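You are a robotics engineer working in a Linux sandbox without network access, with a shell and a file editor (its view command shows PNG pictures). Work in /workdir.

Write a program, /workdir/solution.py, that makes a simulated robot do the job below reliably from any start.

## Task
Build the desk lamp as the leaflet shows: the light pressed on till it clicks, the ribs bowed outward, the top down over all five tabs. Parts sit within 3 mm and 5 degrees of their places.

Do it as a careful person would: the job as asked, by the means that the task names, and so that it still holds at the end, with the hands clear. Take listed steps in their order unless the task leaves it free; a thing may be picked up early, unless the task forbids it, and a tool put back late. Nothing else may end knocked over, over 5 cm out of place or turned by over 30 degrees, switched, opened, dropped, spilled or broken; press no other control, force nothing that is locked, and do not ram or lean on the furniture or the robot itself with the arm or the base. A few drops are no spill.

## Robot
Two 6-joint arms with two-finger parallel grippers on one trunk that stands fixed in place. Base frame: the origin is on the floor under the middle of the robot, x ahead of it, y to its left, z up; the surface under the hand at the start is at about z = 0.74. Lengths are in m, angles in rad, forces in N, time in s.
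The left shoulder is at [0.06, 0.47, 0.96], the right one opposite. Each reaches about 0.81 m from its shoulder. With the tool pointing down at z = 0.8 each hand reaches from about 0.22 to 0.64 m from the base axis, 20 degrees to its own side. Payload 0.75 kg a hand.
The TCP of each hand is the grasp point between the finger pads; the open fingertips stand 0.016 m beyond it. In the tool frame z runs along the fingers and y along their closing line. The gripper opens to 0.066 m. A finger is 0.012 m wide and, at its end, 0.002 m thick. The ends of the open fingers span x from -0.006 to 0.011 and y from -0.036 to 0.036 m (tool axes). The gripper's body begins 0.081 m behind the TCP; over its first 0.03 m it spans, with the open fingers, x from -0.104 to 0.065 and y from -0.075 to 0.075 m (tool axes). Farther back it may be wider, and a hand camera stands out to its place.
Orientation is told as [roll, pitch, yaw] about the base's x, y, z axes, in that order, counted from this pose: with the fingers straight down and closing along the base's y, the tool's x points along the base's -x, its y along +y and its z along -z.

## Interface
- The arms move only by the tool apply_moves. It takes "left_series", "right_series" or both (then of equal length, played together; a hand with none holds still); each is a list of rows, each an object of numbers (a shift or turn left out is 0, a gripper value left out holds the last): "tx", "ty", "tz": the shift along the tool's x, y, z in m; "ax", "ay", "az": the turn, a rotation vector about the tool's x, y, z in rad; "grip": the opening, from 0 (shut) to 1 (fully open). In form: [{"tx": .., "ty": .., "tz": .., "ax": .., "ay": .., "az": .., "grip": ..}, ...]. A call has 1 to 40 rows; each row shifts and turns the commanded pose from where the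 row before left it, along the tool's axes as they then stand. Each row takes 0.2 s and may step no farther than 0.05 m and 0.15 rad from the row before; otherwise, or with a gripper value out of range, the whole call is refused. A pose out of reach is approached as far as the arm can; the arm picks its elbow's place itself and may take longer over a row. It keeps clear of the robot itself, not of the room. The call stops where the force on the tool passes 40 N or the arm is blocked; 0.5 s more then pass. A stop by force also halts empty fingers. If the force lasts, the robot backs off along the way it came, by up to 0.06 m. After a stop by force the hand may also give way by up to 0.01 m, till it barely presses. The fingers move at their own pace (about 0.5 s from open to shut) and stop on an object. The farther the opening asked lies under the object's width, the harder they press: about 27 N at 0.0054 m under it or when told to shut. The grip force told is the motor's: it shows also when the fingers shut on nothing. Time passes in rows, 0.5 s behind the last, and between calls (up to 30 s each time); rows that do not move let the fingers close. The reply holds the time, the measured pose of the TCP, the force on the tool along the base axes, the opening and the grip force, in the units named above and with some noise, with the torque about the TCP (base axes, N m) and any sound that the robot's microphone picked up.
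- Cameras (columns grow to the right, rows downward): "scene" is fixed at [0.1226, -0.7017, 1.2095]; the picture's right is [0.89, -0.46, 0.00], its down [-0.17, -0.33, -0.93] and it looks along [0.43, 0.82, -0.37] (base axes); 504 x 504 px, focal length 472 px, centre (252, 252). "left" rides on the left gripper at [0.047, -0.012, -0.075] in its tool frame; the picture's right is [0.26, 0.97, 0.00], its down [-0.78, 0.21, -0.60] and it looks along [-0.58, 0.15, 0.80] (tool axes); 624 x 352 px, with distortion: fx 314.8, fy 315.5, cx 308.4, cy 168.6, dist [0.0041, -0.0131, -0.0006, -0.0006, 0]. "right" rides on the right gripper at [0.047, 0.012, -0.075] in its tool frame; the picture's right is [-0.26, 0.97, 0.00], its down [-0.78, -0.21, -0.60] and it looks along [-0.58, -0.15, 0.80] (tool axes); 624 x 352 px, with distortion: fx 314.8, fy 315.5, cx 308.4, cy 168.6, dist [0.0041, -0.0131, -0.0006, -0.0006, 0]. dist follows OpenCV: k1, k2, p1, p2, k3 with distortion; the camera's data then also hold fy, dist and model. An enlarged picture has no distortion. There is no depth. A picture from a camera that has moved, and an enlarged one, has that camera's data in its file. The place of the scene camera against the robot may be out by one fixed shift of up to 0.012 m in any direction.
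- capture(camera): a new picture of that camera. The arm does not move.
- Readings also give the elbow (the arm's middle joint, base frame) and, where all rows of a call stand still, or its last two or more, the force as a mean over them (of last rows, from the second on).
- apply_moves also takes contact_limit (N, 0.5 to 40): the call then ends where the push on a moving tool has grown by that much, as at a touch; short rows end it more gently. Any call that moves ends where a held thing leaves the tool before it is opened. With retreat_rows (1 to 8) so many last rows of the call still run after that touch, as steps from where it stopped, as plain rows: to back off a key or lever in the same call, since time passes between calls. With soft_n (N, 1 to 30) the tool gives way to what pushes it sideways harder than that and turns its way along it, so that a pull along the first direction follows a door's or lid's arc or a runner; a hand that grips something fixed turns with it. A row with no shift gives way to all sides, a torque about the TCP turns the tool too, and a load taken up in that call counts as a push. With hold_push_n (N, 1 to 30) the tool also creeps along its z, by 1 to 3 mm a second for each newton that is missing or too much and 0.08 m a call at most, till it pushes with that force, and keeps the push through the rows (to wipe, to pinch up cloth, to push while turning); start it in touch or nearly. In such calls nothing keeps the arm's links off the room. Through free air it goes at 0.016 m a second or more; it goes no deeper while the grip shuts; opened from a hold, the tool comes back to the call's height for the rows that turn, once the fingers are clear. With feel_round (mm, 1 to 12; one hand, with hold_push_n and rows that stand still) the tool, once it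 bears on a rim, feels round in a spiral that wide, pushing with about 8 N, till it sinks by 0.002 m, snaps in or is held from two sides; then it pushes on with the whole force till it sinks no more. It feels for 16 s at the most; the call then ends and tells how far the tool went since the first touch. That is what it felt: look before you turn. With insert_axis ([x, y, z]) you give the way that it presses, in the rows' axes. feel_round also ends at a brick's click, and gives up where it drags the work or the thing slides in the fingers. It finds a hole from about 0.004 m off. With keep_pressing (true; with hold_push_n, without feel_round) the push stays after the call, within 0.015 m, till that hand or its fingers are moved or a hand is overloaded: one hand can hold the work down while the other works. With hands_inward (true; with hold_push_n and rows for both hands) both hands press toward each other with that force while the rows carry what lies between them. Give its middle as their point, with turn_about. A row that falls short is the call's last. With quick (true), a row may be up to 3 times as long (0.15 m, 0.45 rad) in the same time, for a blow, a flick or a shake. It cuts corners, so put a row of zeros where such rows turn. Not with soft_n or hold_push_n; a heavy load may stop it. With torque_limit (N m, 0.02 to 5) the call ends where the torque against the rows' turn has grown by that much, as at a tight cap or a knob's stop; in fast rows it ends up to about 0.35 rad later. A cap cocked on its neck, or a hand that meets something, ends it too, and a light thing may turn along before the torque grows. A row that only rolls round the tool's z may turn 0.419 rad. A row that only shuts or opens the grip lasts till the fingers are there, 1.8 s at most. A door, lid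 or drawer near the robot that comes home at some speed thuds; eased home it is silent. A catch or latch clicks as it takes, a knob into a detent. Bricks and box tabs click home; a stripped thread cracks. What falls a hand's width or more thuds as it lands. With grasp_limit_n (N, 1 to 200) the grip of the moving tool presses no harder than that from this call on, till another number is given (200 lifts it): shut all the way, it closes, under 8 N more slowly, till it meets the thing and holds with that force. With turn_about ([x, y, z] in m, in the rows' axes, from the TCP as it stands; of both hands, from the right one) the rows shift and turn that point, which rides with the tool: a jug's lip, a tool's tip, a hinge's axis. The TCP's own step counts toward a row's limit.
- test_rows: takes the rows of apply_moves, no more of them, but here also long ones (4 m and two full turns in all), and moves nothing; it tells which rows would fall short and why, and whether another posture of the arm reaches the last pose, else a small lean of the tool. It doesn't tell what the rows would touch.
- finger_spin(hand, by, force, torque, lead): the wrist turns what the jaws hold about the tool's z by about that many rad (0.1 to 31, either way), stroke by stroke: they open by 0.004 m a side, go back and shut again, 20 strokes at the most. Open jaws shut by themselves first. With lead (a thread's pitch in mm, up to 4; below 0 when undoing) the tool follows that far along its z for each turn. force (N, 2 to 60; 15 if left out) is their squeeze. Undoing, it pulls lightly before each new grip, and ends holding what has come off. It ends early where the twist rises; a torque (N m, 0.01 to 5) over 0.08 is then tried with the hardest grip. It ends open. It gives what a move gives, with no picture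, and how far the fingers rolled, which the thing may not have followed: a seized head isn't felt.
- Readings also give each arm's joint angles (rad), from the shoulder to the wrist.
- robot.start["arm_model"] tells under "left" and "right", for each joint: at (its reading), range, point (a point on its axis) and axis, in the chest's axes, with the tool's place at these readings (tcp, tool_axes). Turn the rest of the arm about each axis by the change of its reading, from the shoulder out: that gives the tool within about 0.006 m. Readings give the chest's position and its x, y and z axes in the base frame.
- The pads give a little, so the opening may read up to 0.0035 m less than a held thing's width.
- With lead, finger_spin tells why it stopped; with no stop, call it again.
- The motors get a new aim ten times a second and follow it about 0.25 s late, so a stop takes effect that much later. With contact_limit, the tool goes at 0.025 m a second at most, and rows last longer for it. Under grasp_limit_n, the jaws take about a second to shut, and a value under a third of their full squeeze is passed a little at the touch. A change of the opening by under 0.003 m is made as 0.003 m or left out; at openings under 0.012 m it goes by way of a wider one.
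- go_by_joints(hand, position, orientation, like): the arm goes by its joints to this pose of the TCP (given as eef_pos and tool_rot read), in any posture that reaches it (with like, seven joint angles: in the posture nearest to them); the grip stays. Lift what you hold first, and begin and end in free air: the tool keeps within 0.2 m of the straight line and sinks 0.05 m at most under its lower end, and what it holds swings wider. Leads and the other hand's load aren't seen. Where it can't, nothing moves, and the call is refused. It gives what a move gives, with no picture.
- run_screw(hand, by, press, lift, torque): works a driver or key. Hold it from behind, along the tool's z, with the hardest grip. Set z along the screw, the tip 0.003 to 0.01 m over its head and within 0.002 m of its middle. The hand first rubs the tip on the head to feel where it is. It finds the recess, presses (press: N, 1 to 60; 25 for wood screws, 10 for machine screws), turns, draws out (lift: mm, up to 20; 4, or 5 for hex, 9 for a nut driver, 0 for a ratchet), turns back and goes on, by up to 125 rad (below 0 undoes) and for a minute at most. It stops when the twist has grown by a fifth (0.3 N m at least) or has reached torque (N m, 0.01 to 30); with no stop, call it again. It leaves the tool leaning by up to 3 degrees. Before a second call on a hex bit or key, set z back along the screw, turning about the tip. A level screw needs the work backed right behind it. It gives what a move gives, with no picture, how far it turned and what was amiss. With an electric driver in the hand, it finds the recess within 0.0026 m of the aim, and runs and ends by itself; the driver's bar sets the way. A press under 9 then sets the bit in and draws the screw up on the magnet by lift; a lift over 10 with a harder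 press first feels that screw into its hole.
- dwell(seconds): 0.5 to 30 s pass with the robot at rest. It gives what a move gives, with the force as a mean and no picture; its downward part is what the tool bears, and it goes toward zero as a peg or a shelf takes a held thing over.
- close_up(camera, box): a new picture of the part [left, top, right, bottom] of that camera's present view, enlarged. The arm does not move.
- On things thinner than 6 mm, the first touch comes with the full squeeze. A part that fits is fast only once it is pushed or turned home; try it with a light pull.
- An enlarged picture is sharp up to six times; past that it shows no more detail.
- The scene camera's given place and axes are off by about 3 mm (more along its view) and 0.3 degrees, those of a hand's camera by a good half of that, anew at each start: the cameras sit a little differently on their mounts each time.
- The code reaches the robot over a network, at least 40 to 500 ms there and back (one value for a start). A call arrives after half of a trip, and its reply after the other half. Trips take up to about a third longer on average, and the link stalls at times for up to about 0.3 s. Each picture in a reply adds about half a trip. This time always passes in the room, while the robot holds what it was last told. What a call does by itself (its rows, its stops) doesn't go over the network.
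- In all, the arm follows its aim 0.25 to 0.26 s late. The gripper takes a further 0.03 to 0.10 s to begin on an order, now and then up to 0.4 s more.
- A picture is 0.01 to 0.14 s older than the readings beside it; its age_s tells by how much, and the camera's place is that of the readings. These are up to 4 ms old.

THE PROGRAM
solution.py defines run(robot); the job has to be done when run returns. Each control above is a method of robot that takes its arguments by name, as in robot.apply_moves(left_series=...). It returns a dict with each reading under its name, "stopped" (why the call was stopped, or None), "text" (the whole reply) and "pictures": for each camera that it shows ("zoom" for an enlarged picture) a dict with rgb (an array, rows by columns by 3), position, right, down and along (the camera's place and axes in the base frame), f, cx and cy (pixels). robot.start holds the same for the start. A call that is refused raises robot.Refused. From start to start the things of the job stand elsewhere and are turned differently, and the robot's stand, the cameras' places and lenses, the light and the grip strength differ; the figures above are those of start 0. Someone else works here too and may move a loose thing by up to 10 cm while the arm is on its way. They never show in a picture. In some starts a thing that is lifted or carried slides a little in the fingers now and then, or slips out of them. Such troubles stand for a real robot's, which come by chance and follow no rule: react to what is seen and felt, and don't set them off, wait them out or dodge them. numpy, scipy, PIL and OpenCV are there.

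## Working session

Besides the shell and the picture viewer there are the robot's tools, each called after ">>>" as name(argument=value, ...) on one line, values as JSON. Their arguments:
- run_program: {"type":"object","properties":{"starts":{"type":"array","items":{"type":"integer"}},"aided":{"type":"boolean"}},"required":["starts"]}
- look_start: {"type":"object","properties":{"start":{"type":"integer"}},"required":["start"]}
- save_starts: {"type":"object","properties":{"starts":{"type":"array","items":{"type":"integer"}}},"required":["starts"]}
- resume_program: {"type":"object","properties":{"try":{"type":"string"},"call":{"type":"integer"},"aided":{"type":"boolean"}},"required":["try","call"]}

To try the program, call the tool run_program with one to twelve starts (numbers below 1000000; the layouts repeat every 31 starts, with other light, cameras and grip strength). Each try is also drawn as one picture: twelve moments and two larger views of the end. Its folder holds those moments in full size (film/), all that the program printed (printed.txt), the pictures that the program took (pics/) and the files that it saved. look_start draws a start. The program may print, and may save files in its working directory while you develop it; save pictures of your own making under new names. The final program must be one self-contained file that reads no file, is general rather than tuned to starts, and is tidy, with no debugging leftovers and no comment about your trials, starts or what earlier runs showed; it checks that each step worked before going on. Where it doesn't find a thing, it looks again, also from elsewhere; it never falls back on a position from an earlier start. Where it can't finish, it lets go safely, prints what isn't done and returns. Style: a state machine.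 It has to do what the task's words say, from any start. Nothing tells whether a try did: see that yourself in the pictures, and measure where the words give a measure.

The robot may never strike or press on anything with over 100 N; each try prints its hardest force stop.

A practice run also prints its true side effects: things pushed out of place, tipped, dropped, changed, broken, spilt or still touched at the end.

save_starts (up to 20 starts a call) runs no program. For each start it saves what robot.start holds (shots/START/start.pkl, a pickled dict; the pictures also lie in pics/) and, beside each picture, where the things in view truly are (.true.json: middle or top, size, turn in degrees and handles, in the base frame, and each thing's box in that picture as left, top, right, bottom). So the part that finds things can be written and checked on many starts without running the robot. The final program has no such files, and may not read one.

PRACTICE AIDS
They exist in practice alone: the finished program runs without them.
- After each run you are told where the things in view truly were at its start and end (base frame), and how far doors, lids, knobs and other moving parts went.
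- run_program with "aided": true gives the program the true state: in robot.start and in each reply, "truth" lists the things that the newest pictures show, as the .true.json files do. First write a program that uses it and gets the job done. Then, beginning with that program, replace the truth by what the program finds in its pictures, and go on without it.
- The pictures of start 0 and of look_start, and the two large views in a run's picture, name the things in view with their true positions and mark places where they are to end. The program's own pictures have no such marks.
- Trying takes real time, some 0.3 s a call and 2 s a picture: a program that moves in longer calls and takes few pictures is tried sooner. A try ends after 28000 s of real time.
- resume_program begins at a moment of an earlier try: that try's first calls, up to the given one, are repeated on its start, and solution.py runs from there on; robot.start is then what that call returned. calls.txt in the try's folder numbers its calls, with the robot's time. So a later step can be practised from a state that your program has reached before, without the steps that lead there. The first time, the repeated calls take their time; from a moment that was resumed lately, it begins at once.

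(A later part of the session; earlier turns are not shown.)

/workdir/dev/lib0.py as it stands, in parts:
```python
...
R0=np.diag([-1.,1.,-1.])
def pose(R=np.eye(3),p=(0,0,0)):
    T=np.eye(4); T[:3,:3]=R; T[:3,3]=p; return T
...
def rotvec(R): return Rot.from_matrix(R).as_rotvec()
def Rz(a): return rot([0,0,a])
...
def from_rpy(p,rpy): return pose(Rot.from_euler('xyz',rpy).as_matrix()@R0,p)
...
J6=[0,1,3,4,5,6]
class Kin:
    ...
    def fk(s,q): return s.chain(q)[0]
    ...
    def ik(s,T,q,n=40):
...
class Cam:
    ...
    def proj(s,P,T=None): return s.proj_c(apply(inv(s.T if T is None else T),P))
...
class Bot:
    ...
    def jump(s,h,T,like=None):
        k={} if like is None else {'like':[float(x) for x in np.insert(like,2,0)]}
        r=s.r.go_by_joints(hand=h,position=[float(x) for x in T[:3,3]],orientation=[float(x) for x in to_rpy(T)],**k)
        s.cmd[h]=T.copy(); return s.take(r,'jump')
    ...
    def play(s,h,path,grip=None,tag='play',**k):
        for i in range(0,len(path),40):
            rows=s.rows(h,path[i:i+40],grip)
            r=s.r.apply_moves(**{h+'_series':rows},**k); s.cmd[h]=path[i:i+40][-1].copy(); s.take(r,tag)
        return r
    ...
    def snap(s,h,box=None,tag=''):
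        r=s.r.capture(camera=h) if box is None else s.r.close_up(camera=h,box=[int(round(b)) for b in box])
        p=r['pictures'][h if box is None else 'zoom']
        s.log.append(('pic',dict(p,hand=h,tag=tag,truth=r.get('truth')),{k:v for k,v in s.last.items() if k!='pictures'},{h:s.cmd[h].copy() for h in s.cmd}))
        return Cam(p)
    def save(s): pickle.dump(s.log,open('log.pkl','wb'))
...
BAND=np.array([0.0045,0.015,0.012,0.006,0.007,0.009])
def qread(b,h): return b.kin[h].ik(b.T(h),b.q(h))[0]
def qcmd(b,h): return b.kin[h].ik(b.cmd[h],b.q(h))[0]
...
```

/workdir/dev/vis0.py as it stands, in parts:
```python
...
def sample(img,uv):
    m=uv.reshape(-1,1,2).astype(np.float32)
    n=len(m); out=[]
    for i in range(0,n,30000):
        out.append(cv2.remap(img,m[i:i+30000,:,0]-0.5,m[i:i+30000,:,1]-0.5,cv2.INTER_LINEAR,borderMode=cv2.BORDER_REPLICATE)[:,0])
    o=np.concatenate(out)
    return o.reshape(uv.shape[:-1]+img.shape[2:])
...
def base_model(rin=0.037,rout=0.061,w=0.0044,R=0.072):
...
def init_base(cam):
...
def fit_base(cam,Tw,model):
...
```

View /workdir/my/m.png

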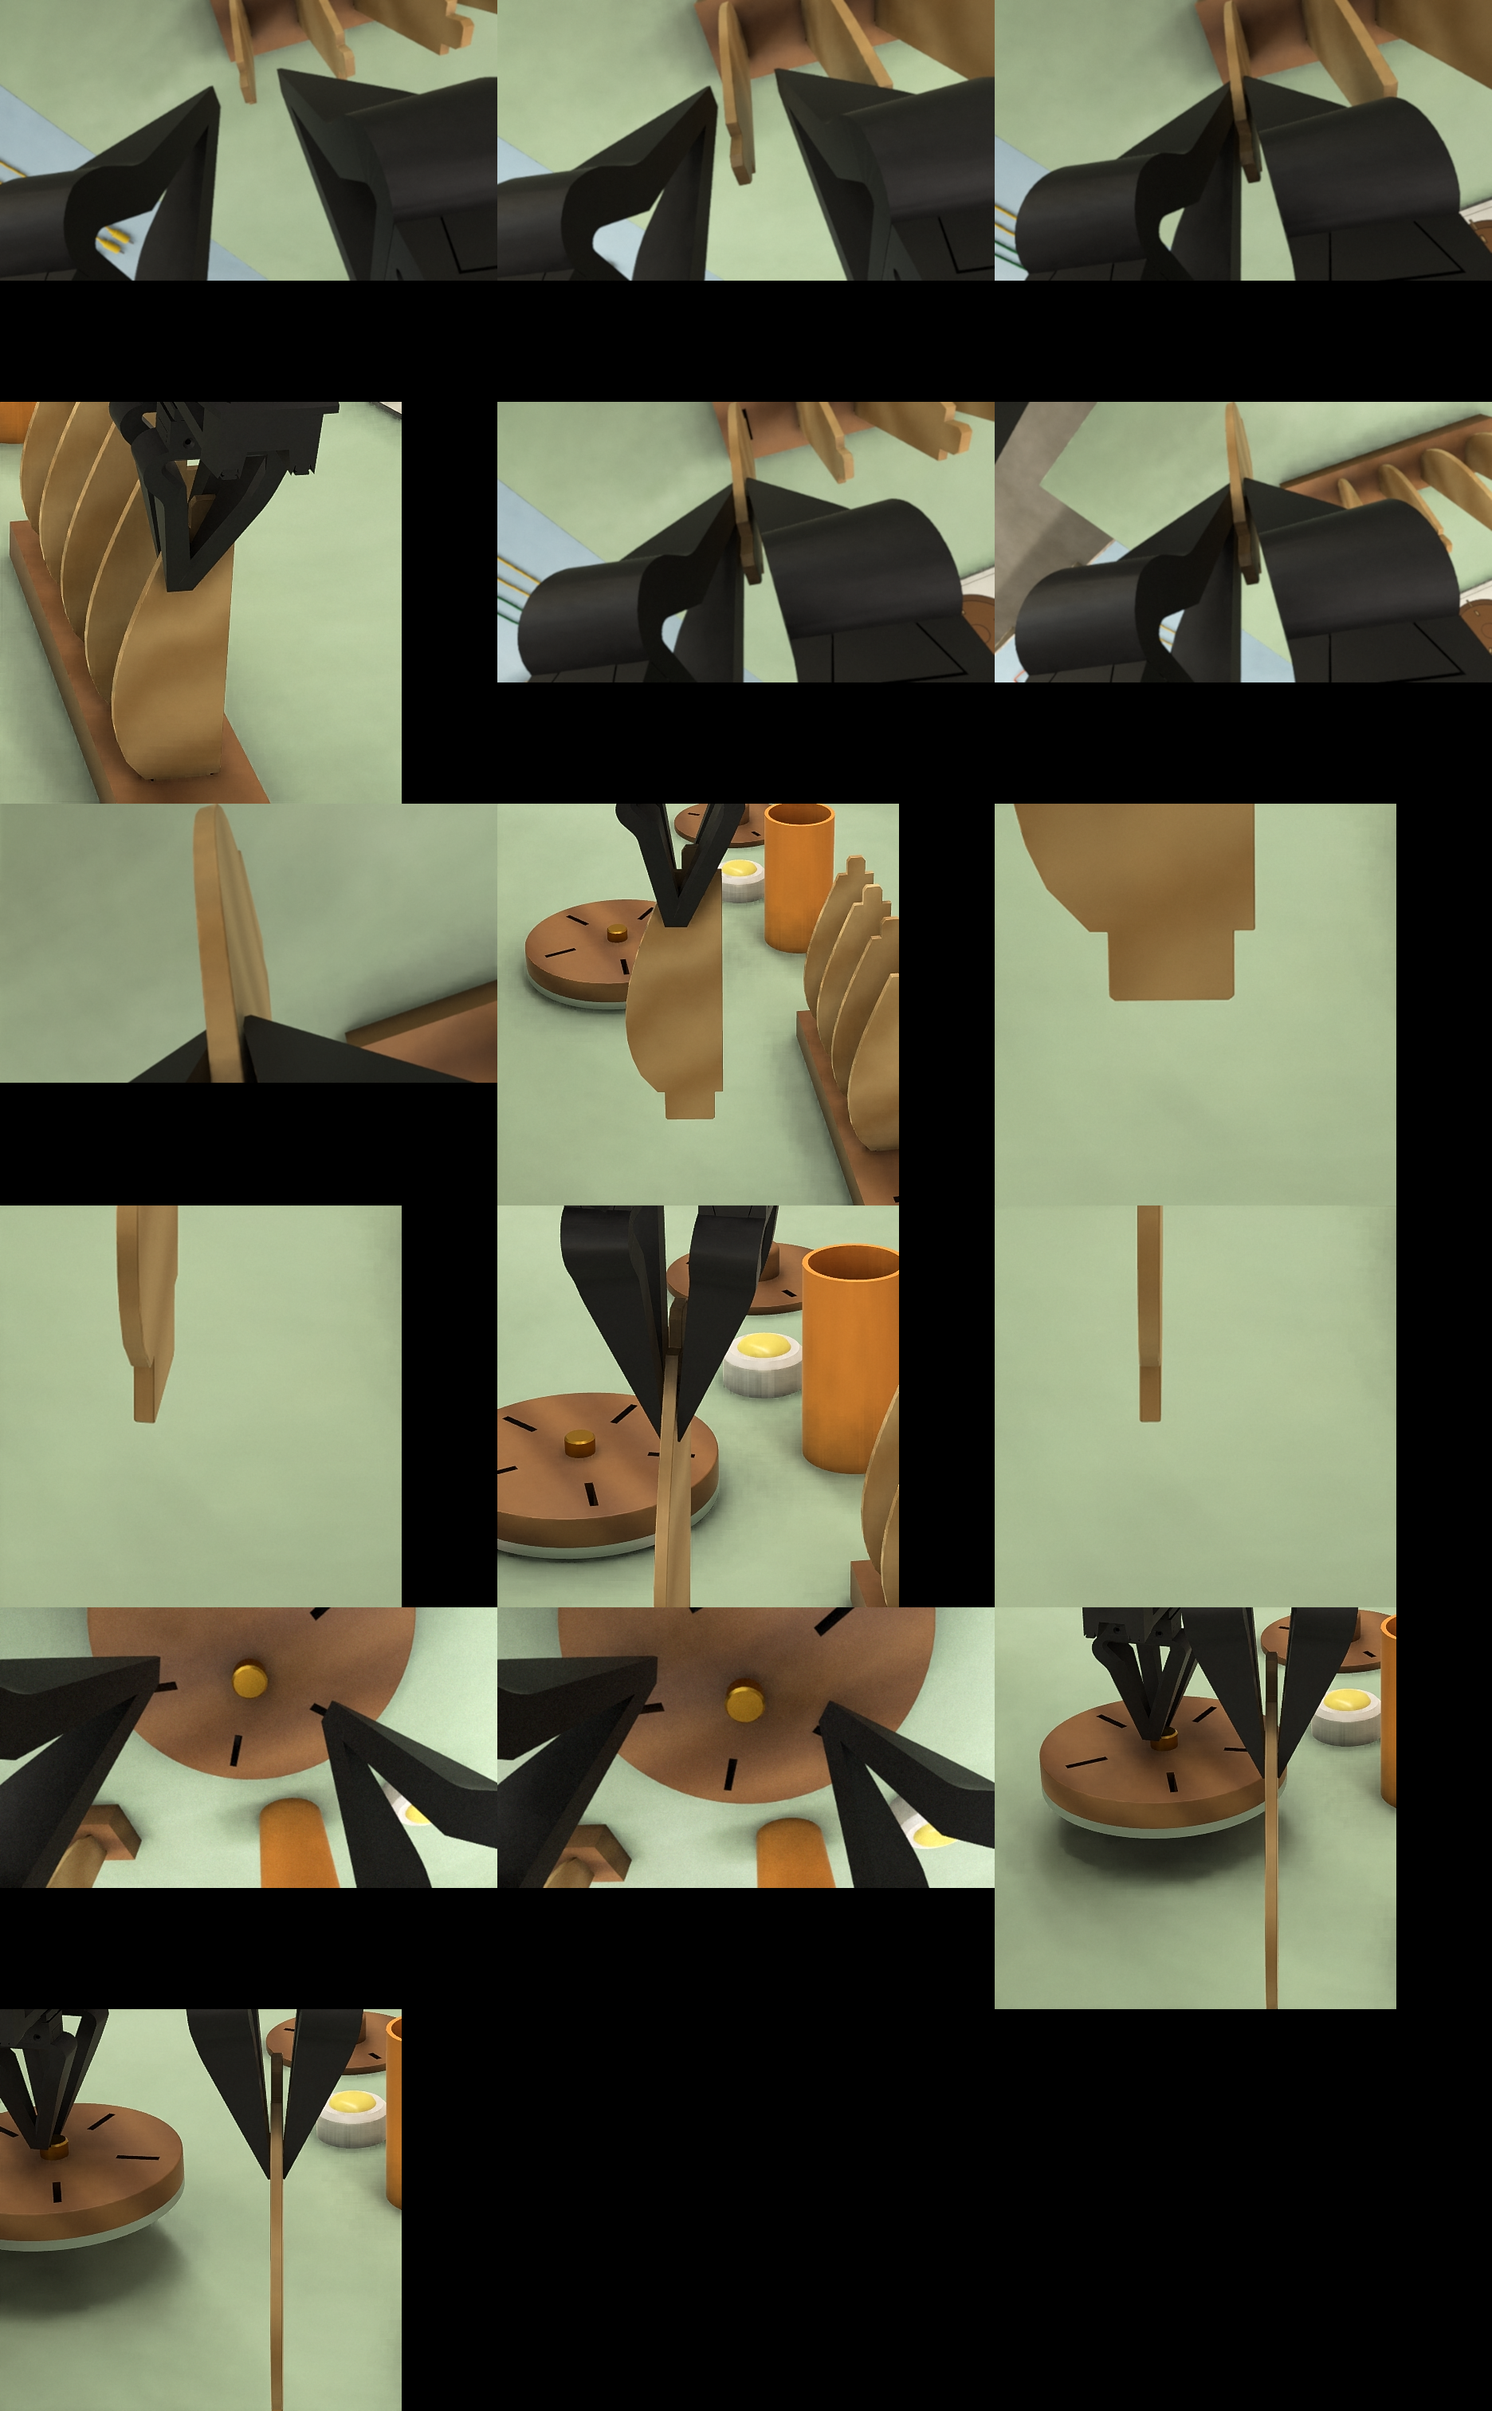

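```bash
cd /workdir; cat > solution.py <<'E'
import sys; sys.path.insert(0,'/workdir/dev')
from lib0 import *
def run(robot):
    b=Bot(robot)
    th={t['name']:t for t in robot.start['truth']}
    c=np.array(th['lamp base']['centre']); c[2]=0.762
    raw={h:Cam(robot.start['pictures'][h]) for h in ('left','right')}
    def zoom(h,P,half,tag):
        C=b.T(h)@b.mount[h]; cam=raw[h]
        uv=cam.proj(P,C); d=np.linalg.norm(C[:3,3]-P); w=cam.f*half/d; H,W=cam.rgb.shape[:2]
        return b.snap(h,[max(0,uv[0]-w),max(0,uv[1]-w),min(W,uv[0]+w),min(H,uv[1]+w)],tag)
    rng=np.random.default_rng(int(c[0]*1000))
    try:
        h='left'; K=b.kin[h]
        b.jump('right',from_rpy([0.33,-0.35,1.05],[0,0,0]))
        T=pose(Rz(-0.7)@R0,c+Rz(-0.7)@[-0.045,0,0.16]); b.jump(h,T)
        q0=qread(b,h); mid=np.array([0,-0.02,-0.008,0,0,0]); sg=np.ones(6)
        qc=qcmd(b,h)
        for i in range(130):
            q=qread(b,h)
            for j in range(6):
                if (rng.random()<0.15) or (q[j]-q0[j])*sg[j]>0.012:
                    sg[j]*=-1; qc[j]=q[j]+mid[j]+sg[j]*BAND[j]*rng.uniform(0.5,1.3)
                elif rng.random()<0.75: qc[j]+=sg[j]*rng.choice([0.0005,0.001,0.002,0.004])
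            b.play(h,[K.fk(qc)],tag='micro')
            if i<36: zoom(h,c,0.085,'base')
    finally: b.save()
E
```

```text
(no output)
```

>>> run_program(starts=[12,15], aided=true)

```text
start 12: the program ran to its end; ended at 130 s after 168 calls; force stops 0; side effects: none; picture: runs/009_start12/film.png
truly, at the start (base frame, m): lamp base middle [0.325, 0.133, 0.756], turned -176.0 degrees; shade tube middle [0.561, 0.191, 0.795], turned -163.0 degrees; plywood rib middle [0.501, 0.036, 0.816], turned 164.0 degrees; plywood rib middle [0.488, -0.009, 0.816], turned 164.0 degrees; plywood rib middle [0.475, -0.053, 0.816], turned 164.0 degrees; plywood rib middle [0.462, -0.097, 0.816], turned 164.0 degrees; plywood rib middle [0.449, -0.141, 0.816], turned 164.0 degrees; lamp top middle [0.673, 0.46, 0.753], turned -41.0 degrees; puck light middle [0.398, 0.263, 0.753], turned -61.0 degrees; slotted block middle [0.482, -0.055, 0.75], turned -106.0 degrees
truly, at the end (base frame, m): lamp base middle [0.325, 0.133, 0.756], turned -176.0 degrees; shade tube middle [0.561, 0.191, 0.795], turned -163.0 degrees; plywood rib middle [0.501, 0.036, 0.816], turned 164.0 degrees; plywood rib middle [0.488, -0.009, 0.816], turned 164.0 degrees; plywood rib middle [0.475, -0.053, 0.816], turned 164.0 degrees; plywood rib middle [0.462, -0.097, 0.816], turned 164.0 degrees; plywood rib middle [0.449, -0.141, 0.816], turned 164.0 degrees; lamp top middle [0.673, 0.46, 0.753], turned -41.0 degrees; puck light middle [0.398, 0.263, 0.753], turned -61.0 degrees; slotted block middle [0.482, -0.055, 0.75], turned -106.0 degrees

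start 15: the program ran to its end; ended at 106 s after 168 calls; force stops 0; side effects: none; picture: runs/009_start15/film.png
truly, at the start (base frame, m): lamp base middle [0.415, 0.138, 0.756], turned -120.0 degrees; shade tube middle [0.419, 0.304, 0.795], turned -173.0 degrees; plywood rib middle [0.433, -0.004, 0.816], turned -175.0 degrees; plywood rib middle [0.437, -0.05, 0.816], turned -175.0 degrees; plywood rib middle [0.441, -0.096, 0.816], turned -175.0 degrees; plywood rib middle [0.445, -0.141, 0.816], turned -175.0 degrees; plywood rib middle [0.449, -0.187, 0.816], turned -175.0 degrees; lamp top middle [0.545, 0.4, 0.753], turned 162.0 degrees; puck light middle [0.594, 0.076, 0.753], turned -114.0 degrees; slotted block middle [0.448, -0.095, 0.75], turned -85.0 degrees
truly, at the end (base frame, m): lamp base middle [0.415, 0.138, 0.756], turned -120.0 degrees; shade tube middle [0.419, 0.304, 0.795], turned -173.0 degrees; plywood rib middle [0.433, -0.004, 0.816], turned -175.0 degrees; plywood rib middle [0.437, -0.05, 0.816], turned -175.0 degrees; plywood rib middle [0.441, -0.096, 0.816], turned -175.0 degrees; plywood rib middle [0.445, -0.141, 0.816], turned -175.0 degrees; plywood rib middle [0.449, -0.187, 0.816], turned -175.0 degrees; lamp top middle [0.545, 0.4, 0.753], turned 162.0 degrees; puck light middle [0.594, 0.076, 0.753], turned -114.0 degrees; slotted block middle [0.448, -0.095, 0.75], turned -85.0 degrees; leaflet middle [0.773, 0.048, 0.873], turned -97.0 degrees
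```

```bash
cd /workdir/dev; cat > an3.py <<'E'
from vis0 import *
import sys
np.set_printoptions(precision=1,suppress=True,linewidth=220)
run=sys.argv[1]
log=pickle.load(open(f'/workdir/runs/{run}/log.pkl','rb'))
st=pickle.load(open('/workdir/shots/%s/start.pkl'%run.split('start')[1],'rb'))
K=Kin(st,'left'); h='left'
Q=[];C=[];F=[]
for e in log:
    if e[0]=='micro':
        q=np.array(e[1][h+'_joint angles'])[J6]
        Q.append(K.ik(from_rpy(e[1][h+'_eef_pos'],e[1][h+'_tool_rot']),q)[0]); C.append(K.ik(e[2][h],q)[0]); F.append(q)
Q=np.array(Q)*1000;C=np.array(C)*1000
for i in range(1,70):
    print(i,' | '.join('%5.1f %5.1f %5.1f'%(C[i,j]-C[i-1,j],Q[i,j]-Q[i-1,j],C[i,j]-Q[i,j]) for j in range(6)))
W=None; mod=base_model(0.0363,0.0604,0.0041); prev=None
for e in log:
    if e[0]!='pic': continue
    cam=Cam(e[1])
    if W is None: W=init_base(cam)
    T,o,res=fit_base(cam,W,mod); W=cam.T@T
    print('base as seen by read cam',np.round(W[:3,3]*1000,2),np.round(rotvec(W[:3,:3])*1000,1))
E
python3 an3.py $(ls ../runs | grep start12 | tail -1)
```

```text
1   0.5  -0.0   3.4 |   2.0   0.7  -6.1 |  -0.5  -1.7 -15.2 |  -4.5   0.5  -3.6 |   2.0   3.0  -1.2 |   0.0  -1.2   0.1
2   0.5   0.3   3.6 | -32.6 -13.7 -25.0 |  -0.5  -0.8 -14.9 |   0.0  -4.6   1.0 |   0.5   1.1  -1.8 |  -2.0   1.2  -3.0
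3   2.0   1.1   4.5 |  -1.0  -0.2 -25.8 |  -2.0  -0.8 -16.1 |   2.3  -0.0   3.3 |   1.0   1.0  -1.8 |  -2.0   1.1  -6.1
4   4.0   0.6   7.9 |   0.0  -4.2 -21.6 |  23.6  10.9  -3.4 |   4.0   7.1   0.2 |   0.5  -1.1  -0.2 |  11.8  -1.3   7.0
5   0.5   4.8   3.5 |  14.7  -1.3  -5.6 |   4.0   3.3  -2.7 |   0.5  -2.1   2.8 |   0.0  -1.5   1.3 |   1.0   5.7   2.3
6   2.0  -0.1   5.6 |   4.0   7.1  -8.7 |   0.5  -0.0  -2.2 |  -8.9  -4.1  -2.0 | -10.2  -1.0  -7.8 | -10.4  -3.5  -4.7
7   2.0  -0.4   8.0 |   0.0   1.1  -9.8 |   0.5  -0.9  -0.8 |  -0.5   0.8  -3.4 |  -4.0  -5.6  -6.2 |  -1.0  -2.7  -2.9
8   0.0   0.7   7.3 |   0.0  -0.2  -9.6 |   4.0   1.1   2.2 |  -0.5  -2.9  -1.0 |   0.0  -3.3  -2.9 |  13.0   3.9   6.2
9   1.0   1.4   6.9 |   1.0   0.7  -9.3 |   1.0   7.0  -3.9 |  -2.0  -0.3  -2.6 |   7.1  -0.5   4.7 |   4.0   1.6   8.6
10  -0.0   2.3   4.6 |  -0.0  -0.3  -9.0 | -13.2  -2.5 -14.7 |  -4.0  -4.0  -2.6 |  -0.0   4.7  -0.0 |  -0.0   3.9   4.7
11  -9.7  -0.3  -4.8 |   1.0   0.9  -8.9 |  -4.0  -3.1 -15.5 |  -2.0  -1.8  -2.8 |   0.5  -0.5   0.9 |   1.0   0.5   5.2
12  -1.0  -1.7  -4.1 |   2.0   0.6  -7.5 |  -0.5  -1.6 -14.5 |  -1.0   0.5  -4.2 |   2.0   2.8   0.1 | -15.4  -8.9  -1.3
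13  -0.0  -0.5  -3.5 | -20.8  -3.8 -24.6 |  -2.0  -3.5 -13.0 |  -0.0  -0.7  -3.6 |  -0.0   0.2  -0.1 |  -0.5  -2.3   0.5
14  -4.0  -1.6  -6.0 |   0.0  -1.7 -22.9 |  14.5   0.9   0.7 |  -1.0  -2.1  -2.5 |  -7.0  -2.9  -4.2 |  -2.0   1.3  -2.8
15  -1.0  -0.1  -6.9 |  15.0  -1.1  -6.8 | -15.4   1.6 -16.3 |   7.1  -1.0   5.6 |   0.0  -4.4   0.2 |  -4.0   0.4  -7.2
16  -0.0  -5.4  -1.5 | -31.3 -14.2 -23.9 |  -4.0  -1.6 -18.7 |  -0.0   7.3  -1.7 |   7.7   4.0   3.9 |  -4.0  -8.5  -2.8
17  -1.0  -0.2  -2.3 |  20.1  -0.1  -3.7 |  -0.0  -0.6 -18.1 |   1.0   0.0  -0.7 |   1.0   0.7   4.2 |   8.6  -0.2   6.0
18  -1.0   0.4  -3.7 |   4.0   3.8  -3.6 |  25.5  11.3  -3.8 |   4.0  -0.2   3.5 |   0.5   2.4   2.3 |   0.5   0.5   6.1
19   8.2   2.1   2.4 | -27.2  -7.9 -22.9 | -16.8   0.7 -21.3 |   0.0  -1.2   4.7 |  -0.0   2.3   0.0 |  -0.0   4.5   1.5
20  -0.0  -0.0   2.4 |  22.3   2.3  -2.9 |  -0.5  -0.3 -21.5 |  -0.0   5.4  -0.6 |   0.5  -3.2   3.7 |  -7.3  -7.2   1.4
21   0.0   0.9   1.5 |   0.5   3.6  -6.0 |  -2.0  -4.6 -19.0 |   4.0  -2.8   6.1 |   2.0   3.7   2.0 |   8.0   9.0   0.4
22   1.0  -0.8   3.4 | -33.1 -12.7 -26.4 |  -1.0  -4.2 -15.7 |   0.0   4.5   1.6 |   0.5   3.6  -1.1 |   0.5  -1.7   2.6
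23   0.5   0.3   3.6 |  18.2  -2.5  -5.7 |  -2.0  -1.9 -15.8 |  -4.8  -1.0  -2.2 |   1.0   0.5  -0.6 |   4.0   0.6   5.9
24   0.0   0.1   3.5 |   1.0   0.7  -5.3 |   0.0  -0.9 -14.9 |  -2.0  -0.0  -4.2 |   1.0   0.2   0.1 |   4.0   0.1   9.8
25  -7.4  -1.5  -2.4 |  -0.0   3.3  -8.6 |  -0.5  -1.6 -13.8 |  -0.0   0.5  -4.7 |  -0.0   0.3  -0.2 |   2.0   0.3  11.5
26   6.3  -0.2   4.1 | -24.4  -7.5 -25.5 |   0.0  -0.8 -13.0 |   0.0  -4.5  -0.2 |  -4.4  -0.0  -4.5 |   2.0   6.5   7.0
27  -0.0   0.1   4.0 |  14.3   0.2 -11.5 |  -1.0  -1.4 -12.7 |  -0.0  -2.4   2.2 |  -0.5   0.6  -5.7 |   1.0   1.0   6.9
28   4.0   0.5   7.5 |   2.0  -0.1  -9.3 |  19.9   5.6   1.7 |  -0.0   2.0   0.2 |  -4.0  -5.9  -3.8 |   0.0   1.8   5.2
29  -0.0   0.9   6.6 |   0.0   0.3  -9.6 |   1.0   0.7   2.0 |  -4.0  -3.2  -0.6 |  -0.5  -0.3  -4.0 |   4.0   2.2   7.0
30   0.5   0.4   6.7 |   2.0  -0.1  -7.5 |   0.5   0.9   1.6 |  -0.5  -0.0  -1.1 |  -4.0  -0.8  -7.2 |  -0.0   0.4   6.6
31   4.0   2.5   8.2 |   1.0   2.5  -9.0 |   4.0   1.3   4.3 |  -0.0  -0.1  -1.0 |  -4.0  -3.8  -7.5 |   1.0   2.6   5.0
32  -0.0   7.2   1.0 |   2.0  -0.4  -6.5 | -23.4   0.8 -19.9 |  -1.0  -7.0   5.0 |  -4.0  -8.0  -3.5 |   2.0  10.1  -3.2
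33  -4.6  -0.5  -3.2 |   2.0   2.3  -6.8 |  -0.0  -5.1 -14.8 |   2.7   4.0   3.7 |  11.0   9.1  -1.6 |  -5.2  -0.2  -8.1
34  -0.0  -0.6  -2.5 |   0.5   1.0  -7.3 |  -0.5  -1.7 -13.6 | -10.6  -0.9  -6.0 |  -2.7  -3.3  -1.0 |  -2.0  -5.2  -4.9
35   0.0  -0.7  -1.8 |   0.0   0.6  -7.9 |  -0.5  -0.6 -13.6 |  11.3   1.6   3.6 |   6.6   5.8  -0.2 |  -0.0  -1.4  -3.5
36  -4.0  -1.8  -4.1 |   0.5   0.1  -7.6 |   0.0  -0.5 -13.0 |   0.5   2.8   1.4 |  -6.9  -2.3  -4.8 |   0.0  -4.9   1.4
37  -0.0   0.9  -4.9 |   2.0   0.9  -6.4 |  -1.0   0.6 -14.7 |   2.0  -0.6   4.0 |  -4.0  -3.4  -5.3 |  -4.0   3.1  -5.7
38  -2.0  -1.6  -5.3 |   0.5   2.1  -8.0 |  18.2   6.3  -2.9 |   0.5   2.8   1.7 |  11.3   2.3   3.7 |  16.2   5.3   5.2
39  -1.0   0.9  -7.2 | -25.6  -9.2 -24.3 |   2.0   1.5  -2.3 |   4.0   3.1   2.6 |  -0.0   2.9   0.8 | -10.5   1.6  -6.9
40  -1.0  -2.4  -5.9 |  18.9   0.3  -5.7 |   2.0   4.2  -4.5 |   1.0   5.2  -1.5 |   2.0   1.6   1.3 |  -2.0  -5.4  -3.5
41  -0.5  -0.5  -5.9 |   2.0   6.0  -9.7 | -11.2  -1.4 -14.3 |  -2.2  -3.4  -0.4 |  -0.0   3.4  -2.2 |  -4.0  -0.1  -7.4
42  -0.0  -0.2  -5.7 | -23.6  -4.7 -28.6 |  -2.0   0.0 -16.3 |  -2.0   0.3  -2.6 |   1.0  -2.6   1.4 |  -0.0  -0.3  -7.1
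43   8.1   0.4   1.9 |  20.2  -0.6  -7.8 |  23.6  14.5  -7.2 |   0.0  -3.1   0.5 |   0.5  -0.8   2.7 |  -0.0  -1.2  -5.9
44  -6.7  -0.4  -4.3 |   0.5   1.3  -8.6 |  -7.6   0.8 -15.5 |  -0.0   0.5  -0.0 |   4.0   4.0   2.7 |  -0.5  -6.6   0.3
45  -1.0  -0.3  -5.1 |   0.5  -0.9  -7.2 |  -4.0   1.2 -20.8 |  -2.0  -0.0  -2.0 |   1.0  -0.3   4.1 |   0.0  -0.3   0.5
46   9.4   1.1   3.3 |   0.0  -0.0  -7.1 |  25.5   9.2  -4.4 |  -2.0  -2.2  -1.8 |   0.0  -0.4   4.5 |   4.3   3.0   1.9
47  -0.0  -0.2   3.4 |   1.0   0.8  -7.0 | -11.9   0.7 -17.0 |  -2.0  -1.9  -2.0 |   2.0   4.0   2.5 |   0.5   0.5   1.9
48   0.5   0.1   3.9 |   0.0  -0.2  -6.8 |  -0.5   0.2 -17.7 |  -1.0  -0.3  -2.7 |   1.0  -1.0   4.5 |  -0.0   0.2   1.7
49   0.0   0.8   3.1 |   4.0   2.1  -4.9 |  -1.0  -1.6 -17.1 |  -1.0  -5.5   1.8 |   0.5   4.0   1.0 |   1.0   3.9  -1.2
50  -6.0   0.2  -3.1 |  -0.0   0.5  -5.4 |   0.0  -1.9 -15.2 |   2.6   2.4   2.1 |  -6.2  -6.4   1.3 |   1.0  -1.7   1.4
51  -2.0   0.7  -5.8 | -23.1  -4.4 -24.1 |  19.0   6.1  -2.3 |   0.5   0.5   2.0 |  -0.0   0.3   1.0 |   2.0   0.5   3.0
52  -2.0  -1.9  -5.8 |  20.3  -1.0  -2.7 | -13.9  -0.1 -16.1 |   0.0  -0.5   2.6 |  -4.0  -0.8  -2.2 |   4.0  -0.7   7.7
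53  -4.0  -3.8  -6.0 |   2.0   3.7  -4.4 |   0.0  -0.3 -15.9 |   1.0   0.6   3.0 |  -0.5  -1.4  -1.2 |   0.5   3.0   5.2
54  -2.0   0.0  -8.1 | -26.9 -10.8 -20.5 |  -2.0  -0.3 -17.5 |   0.5   4.3  -0.7 |  -1.0  -2.2  -0.0 |   0.0   2.3   2.9
55  -4.0  -4.4  -7.7 |  12.3  -1.0  -7.3 |  -1.0   0.6 -19.1 |   4.0   2.1   1.2 |  -2.0  -4.2   2.2 |  -8.8  -0.2  -5.7
56  -1.0  -1.4  -7.3 |   0.0   0.5  -7.8 |  20.1   6.2  -5.2 |   0.5  -1.3   3.0 |  -0.5   0.8   0.9 |  -4.0  -2.9  -6.9
57  -4.0  -6.8  -4.5 | -26.2 -11.2 -22.8 | -11.4  -0.1 -16.5 |  -6.8  -0.9  -2.9 |  -1.0  -0.9   0.8 |  -0.5  -8.5   1.1
58  -1.0  -1.8  -3.7 |  20.9  -1.8  -0.1 |  -1.0  -1.2 -16.3 |   0.0  -1.2  -1.7 |  -0.5  -1.9   2.2 |  -4.0  -2.3  -0.6
59  -1.0  -0.2  -4.5 | -34.9 -10.0 -25.0 |  -2.0  -0.1 -18.3 |   5.6   0.0   3.8 |   5.5  10.0  -2.3 |  -1.0  -0.3  -1.3
60  -4.0  -2.1  -6.4 |  24.1   3.2  -4.1 |  -1.0  -1.7 -17.5 |   1.0   6.0  -1.1 |   1.0   0.3  -1.7 |  11.4   4.5   5.6
61  -1.0  -0.6  -6.8 |   0.5   1.9  -5.5 |   0.0  -1.8 -15.7 |   1.0   0.0  -0.1 |   0.5  -0.1  -1.1 |   1.0  -0.6   7.1
62  -4.0  -1.2  -9.6 |   2.0   1.8  -5.3 |  -1.0  -0.9 -15.8 |   4.0   0.5   3.4 |   0.0   1.1  -2.2 |   1.0   3.6   4.5
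63  13.8   0.5   3.7 |   2.0   2.9  -6.1 |  -0.5  -0.6 -15.7 |   0.5   0.5   3.4 |   0.5  -0.3  -1.4 |   1.0   3.3   2.2
64   0.0   0.5   3.1 |   0.0   0.0  -6.1 |  -0.0  -0.8 -14.9 |  -8.3  -0.0  -4.9 |   0.0   0.7  -2.1 |   4.0   0.5   5.7
65  -8.1   0.4  -5.3 |   0.5   2.6  -8.2 |   0.0  -1.6 -13.3 |  12.4   6.1   1.5 |  -0.0   0.8  -2.9 |   0.0   1.9   3.7
66   0.0  -1.8  -3.5 |   0.0   0.4  -8.7 |  -1.0  -1.0 -13.3 |  -0.0   2.7  -1.2 |   4.0   2.0  -0.9 |   0.0  -1.9   5.6
67  -1.0   0.4  -4.9 |   0.5  -0.6  -7.6 |  -4.0  -2.5 -14.8 |   0.0  -1.9   0.7 |   2.0   4.5  -3.4 |   1.0   1.1   5.5
68  -0.0  -0.9  -3.9 |   4.0   1.6  -5.2 |  -0.5   1.9 -17.2 |  -7.1  -4.7  -1.7 |   4.0  -0.3   0.9 |  -0.0  -0.0   5.6
69   6.9   0.0   2.9 |   4.0   2.3  -3.4 |  22.7   7.9  -2.3 |  -1.0  -0.7  -2.0 |   0.5  -0.6   2.0 |   4.0   3.3   6.2
base as seen by read cam [329.9 118.2 760.6] [  3.1 -39.2 276.2]
base as seen by read cam [329.9 118.2 760.5] [  3.9 -39.7 276.5]
base as seen by read cam [330.6 118.3 760.5] [  5.1 -41.7 276.5]
base as seen by read cam [330.7 118.3 760.7] [  4.5 -41.2 276.8]
base as seen by read cam [330.2 118.  760.6] [  3.4 -40.9 276.3]
base as seen by read cam [330.3 117.7 761. ] [  3.9 -41.3 276.4]
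base as seen by read cam [329.9 117.9 760.6] [  3.8 -40.8 276.2]
base as seen by read cam [329.8 117.7 760.7] [  3.1 -39.8 276.1]
base as seen by read cam [330.  117.9 760.9] [  4.1 -39.2 276.4]
base as seen by read cam [329.7 117.7 760.9] [  3.9 -39.7 276.3]
base as seen by read cam [329.6 117.8 760.8] [  4.5 -39.7 275.6]
base as seen by read cam [329.9 117.8 760.9] [  4.5 -39.  275.9]
base as seen by read cam [330.  117.8 760.4] [  3.7 -40.4 275.6]
base as seen by read cam [330.1 118.2 760.8] [  5.4 -40.8 276.2]
base as seen by read cam [330.1 118.1 761. ] [  4.3 -40.5 276.3]
base as seen by read cam [330.2 118.2 761. ] [  5.2 -41.3 276.5]
base as seen by read cam [330.6 118.5 761. ] [  5.9 -42.4 277.2]
base as seen by read cam [330.7 118.4 761. ] [  5.7 -41.7 277.2]
base as seen by read cam [329.8 118.  760.7] [  4.3 -40.4 276.1]
base as seen by read cam [330.2 118.1 761. ] [  4.9 -41.3 276.6]
base as seen by read cam [329.9 118.  760.9] [  3.7 -40.6 276.6]
base as seen by read cam [330.1 118.2 760.8] [  4.6 -41.7 276.4]
base as seen by read cam [330.8 118.2 761.2] [  4.7 -43.7 277.8]
base as seen by read cam [331.1 118.3 761.1] [  5.7 -42.9 277.7]
base as seen by read cam [331.1 118.3 761.2] [  5.5 -42.6 277.6]
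base as seen by read cam [330.9 118.5 761. ] [  4.6 -42.4 277.6]
base as seen by read cam [331.2 118.6 761. ] [  5.2 -43.5 278.3]
base as seen by read cam [331.4 118.5 761.2] [  6.2 -42.5 277.4]
base as seen by read cam [331.  118.2 761.1] [  5.2 -42.5 277.8]
base as seen by read cam [331.2 118.2 760.9] [  5.3 -42.8 277.7]
base as seen by read cam [331.1 118.1 760.9] [  5.8 -42.4 277.8]
base as seen by read cam [331.  118.2 761.1] [  4.5 -42.2 277.2]
base as seen by read cam [331.3 118.2 761.4] [  5.6 -43.5 277.8]
base as seen by read cam [331.1 118.3 761.1] [  4.7 -42.4 277.3]
base as seen by read cam [331.2 118.3 761.2] [  6.  -42.2 277.3]
base as seen by read cam [331.2 118.1 761.1] [  5.2 -42.  277.1]
```

```bash
cd /workdir/dev; cat > an4.py <<'E'
from vis0 import *
from PIL import Image
log=pickle.load(open('/workdir/runs/008_start0/log.pkl','rb'))
pics=[e for e in log if e[0]=='pic']
outs=[]
for i in (7,8):
    e=pics[i]; cam=Cam(e[1]); t=[t for t in e[1]['truth'] if t['name']=='plywood rib' and t['centre'][2]>0.85]
    print(t, e[2]['right_eef_pos'],e[2]['right_tool_rot'],cam.f)
    if t: tt=t[0]
    Tt=from_rpy(e[2]['right_eef_pos'],e[2]['right_tool_rot'])
    y=np.radians(tt['yaw']); R=Rz(y)
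    R=Tt[:3,:3]@np.diag([1,-1,-1.])
    u,v=np.meshgrid(np.arange(-40,40,0.125),np.arange(85,-85,-0.125))
    P=np.array(tt['centre'])+np.stack([u,0*u+2,v],-1)@R.T/1000
    im=sample(cam.rgb,cam.proj(P)).copy()
    for k in range(0,640,80): im[:,k]=im[:,k]*0.7
    for k in range(40,1360,80): im[k]=im[k]*0.7
    outs.append(im)
Image.fromarray(np.hstack(outs)).save('/workdir/my/m.png')
E
python3 an4.py
```

```text
[{'name': 'plywood rib', 'centre': [0.323, -0.252, 0.921], 'size': [0.046, 0.004, 0.143], 'yaw': 154.0, 'tilt': 1, 'foot_top_z': [0.849, 0.992]}] [0.329, -0.2529, 0.9698] [-0.021, 0.01, -0.442] 1516.9
[{'name': 'plywood rib', 'centre': [0.322, -0.252, 0.921], 'size': [0.046, 0.004, 0.143], 'yaw': 154.0, 'tilt': 1, 'foot_top_z': [0.849, 0.992]}] [0.329, -0.2529, 0.9698] [-0.021, 0.01, -0.442] 3841.1
```

View /workdir/my/m.png

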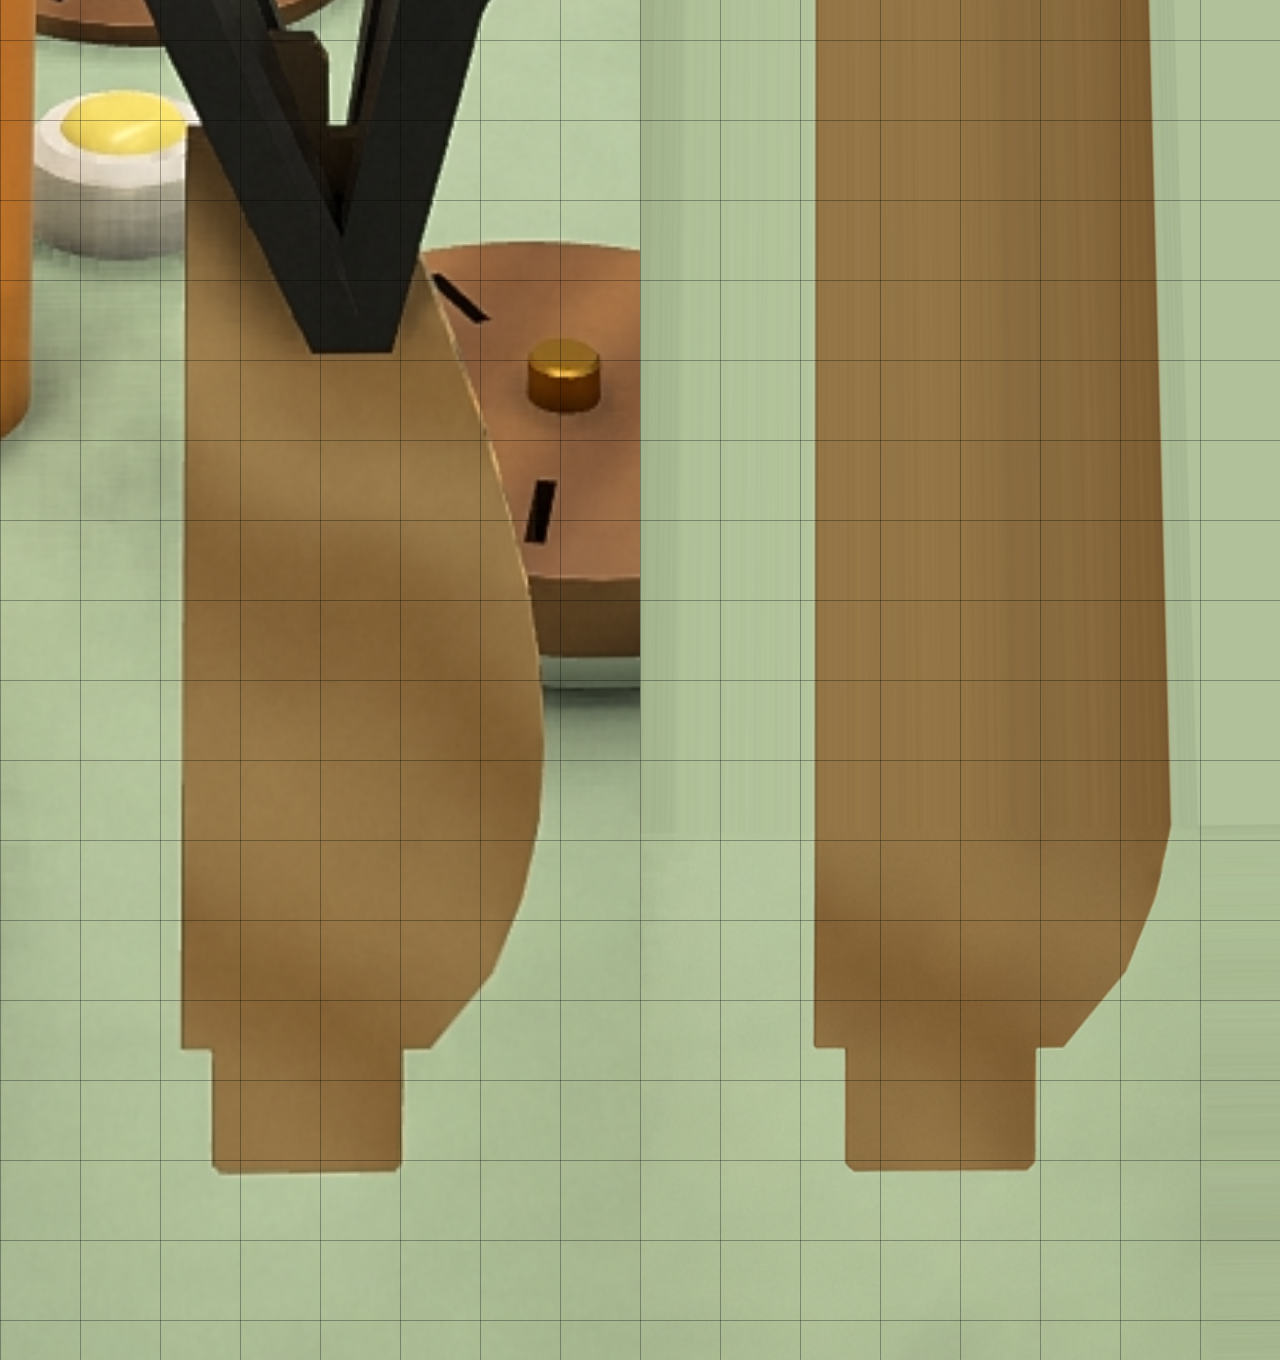

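```bash
cd /workdir/dev; cat > an5.py <<'E'
from vis0 import *
from PIL import Image
import json
def load(i):
    p=json.load(open(f'/workdir/runs/004_start2/pics/{i:03d}_zoom.json')); p['rgb']=np.array(Image.open(f'/workdir/runs/004_start2/pics/{i:03d}_zoom.png').convert('RGB')); return Cam(p)
def grid(im,s=80):
    im=im.copy()
    for k in range(0,im.shape[1],s): im[:,k]=im[:,k]*0.7
    for k in range(0,im.shape[0],s): im[k]=im[k]*0.7
    return im
cam=load(6); u,v=np.meshgrid(np.arange(-30,30,0.125),np.arange(90,-70,-0.125))
R=Rz(np.radians(-174)); P=np.array([0.519,-0.062,0.816])+np.stack([u,0*u-2,v],-1)@R.T/1000
a=grid(sample(cam.rgb,cam.proj(P)))
cam=load(9); u,v=np.meshgrid(np.arange(-80,80,0.125),np.arange(80,-80,-0.125))
R=Rz(np.radians(-96-90)); P=np.array([0.416,0.473,0.746])+np.stack([u,v,0*u],-1)@R.T/1000
b=grid(sample(cam.rgb,cam.proj(P)))
Image.fromarray(np.hstack([a,b])).save('/workdir/my/m.png')
E
python3 an5.py
```

```text
(no output)
```

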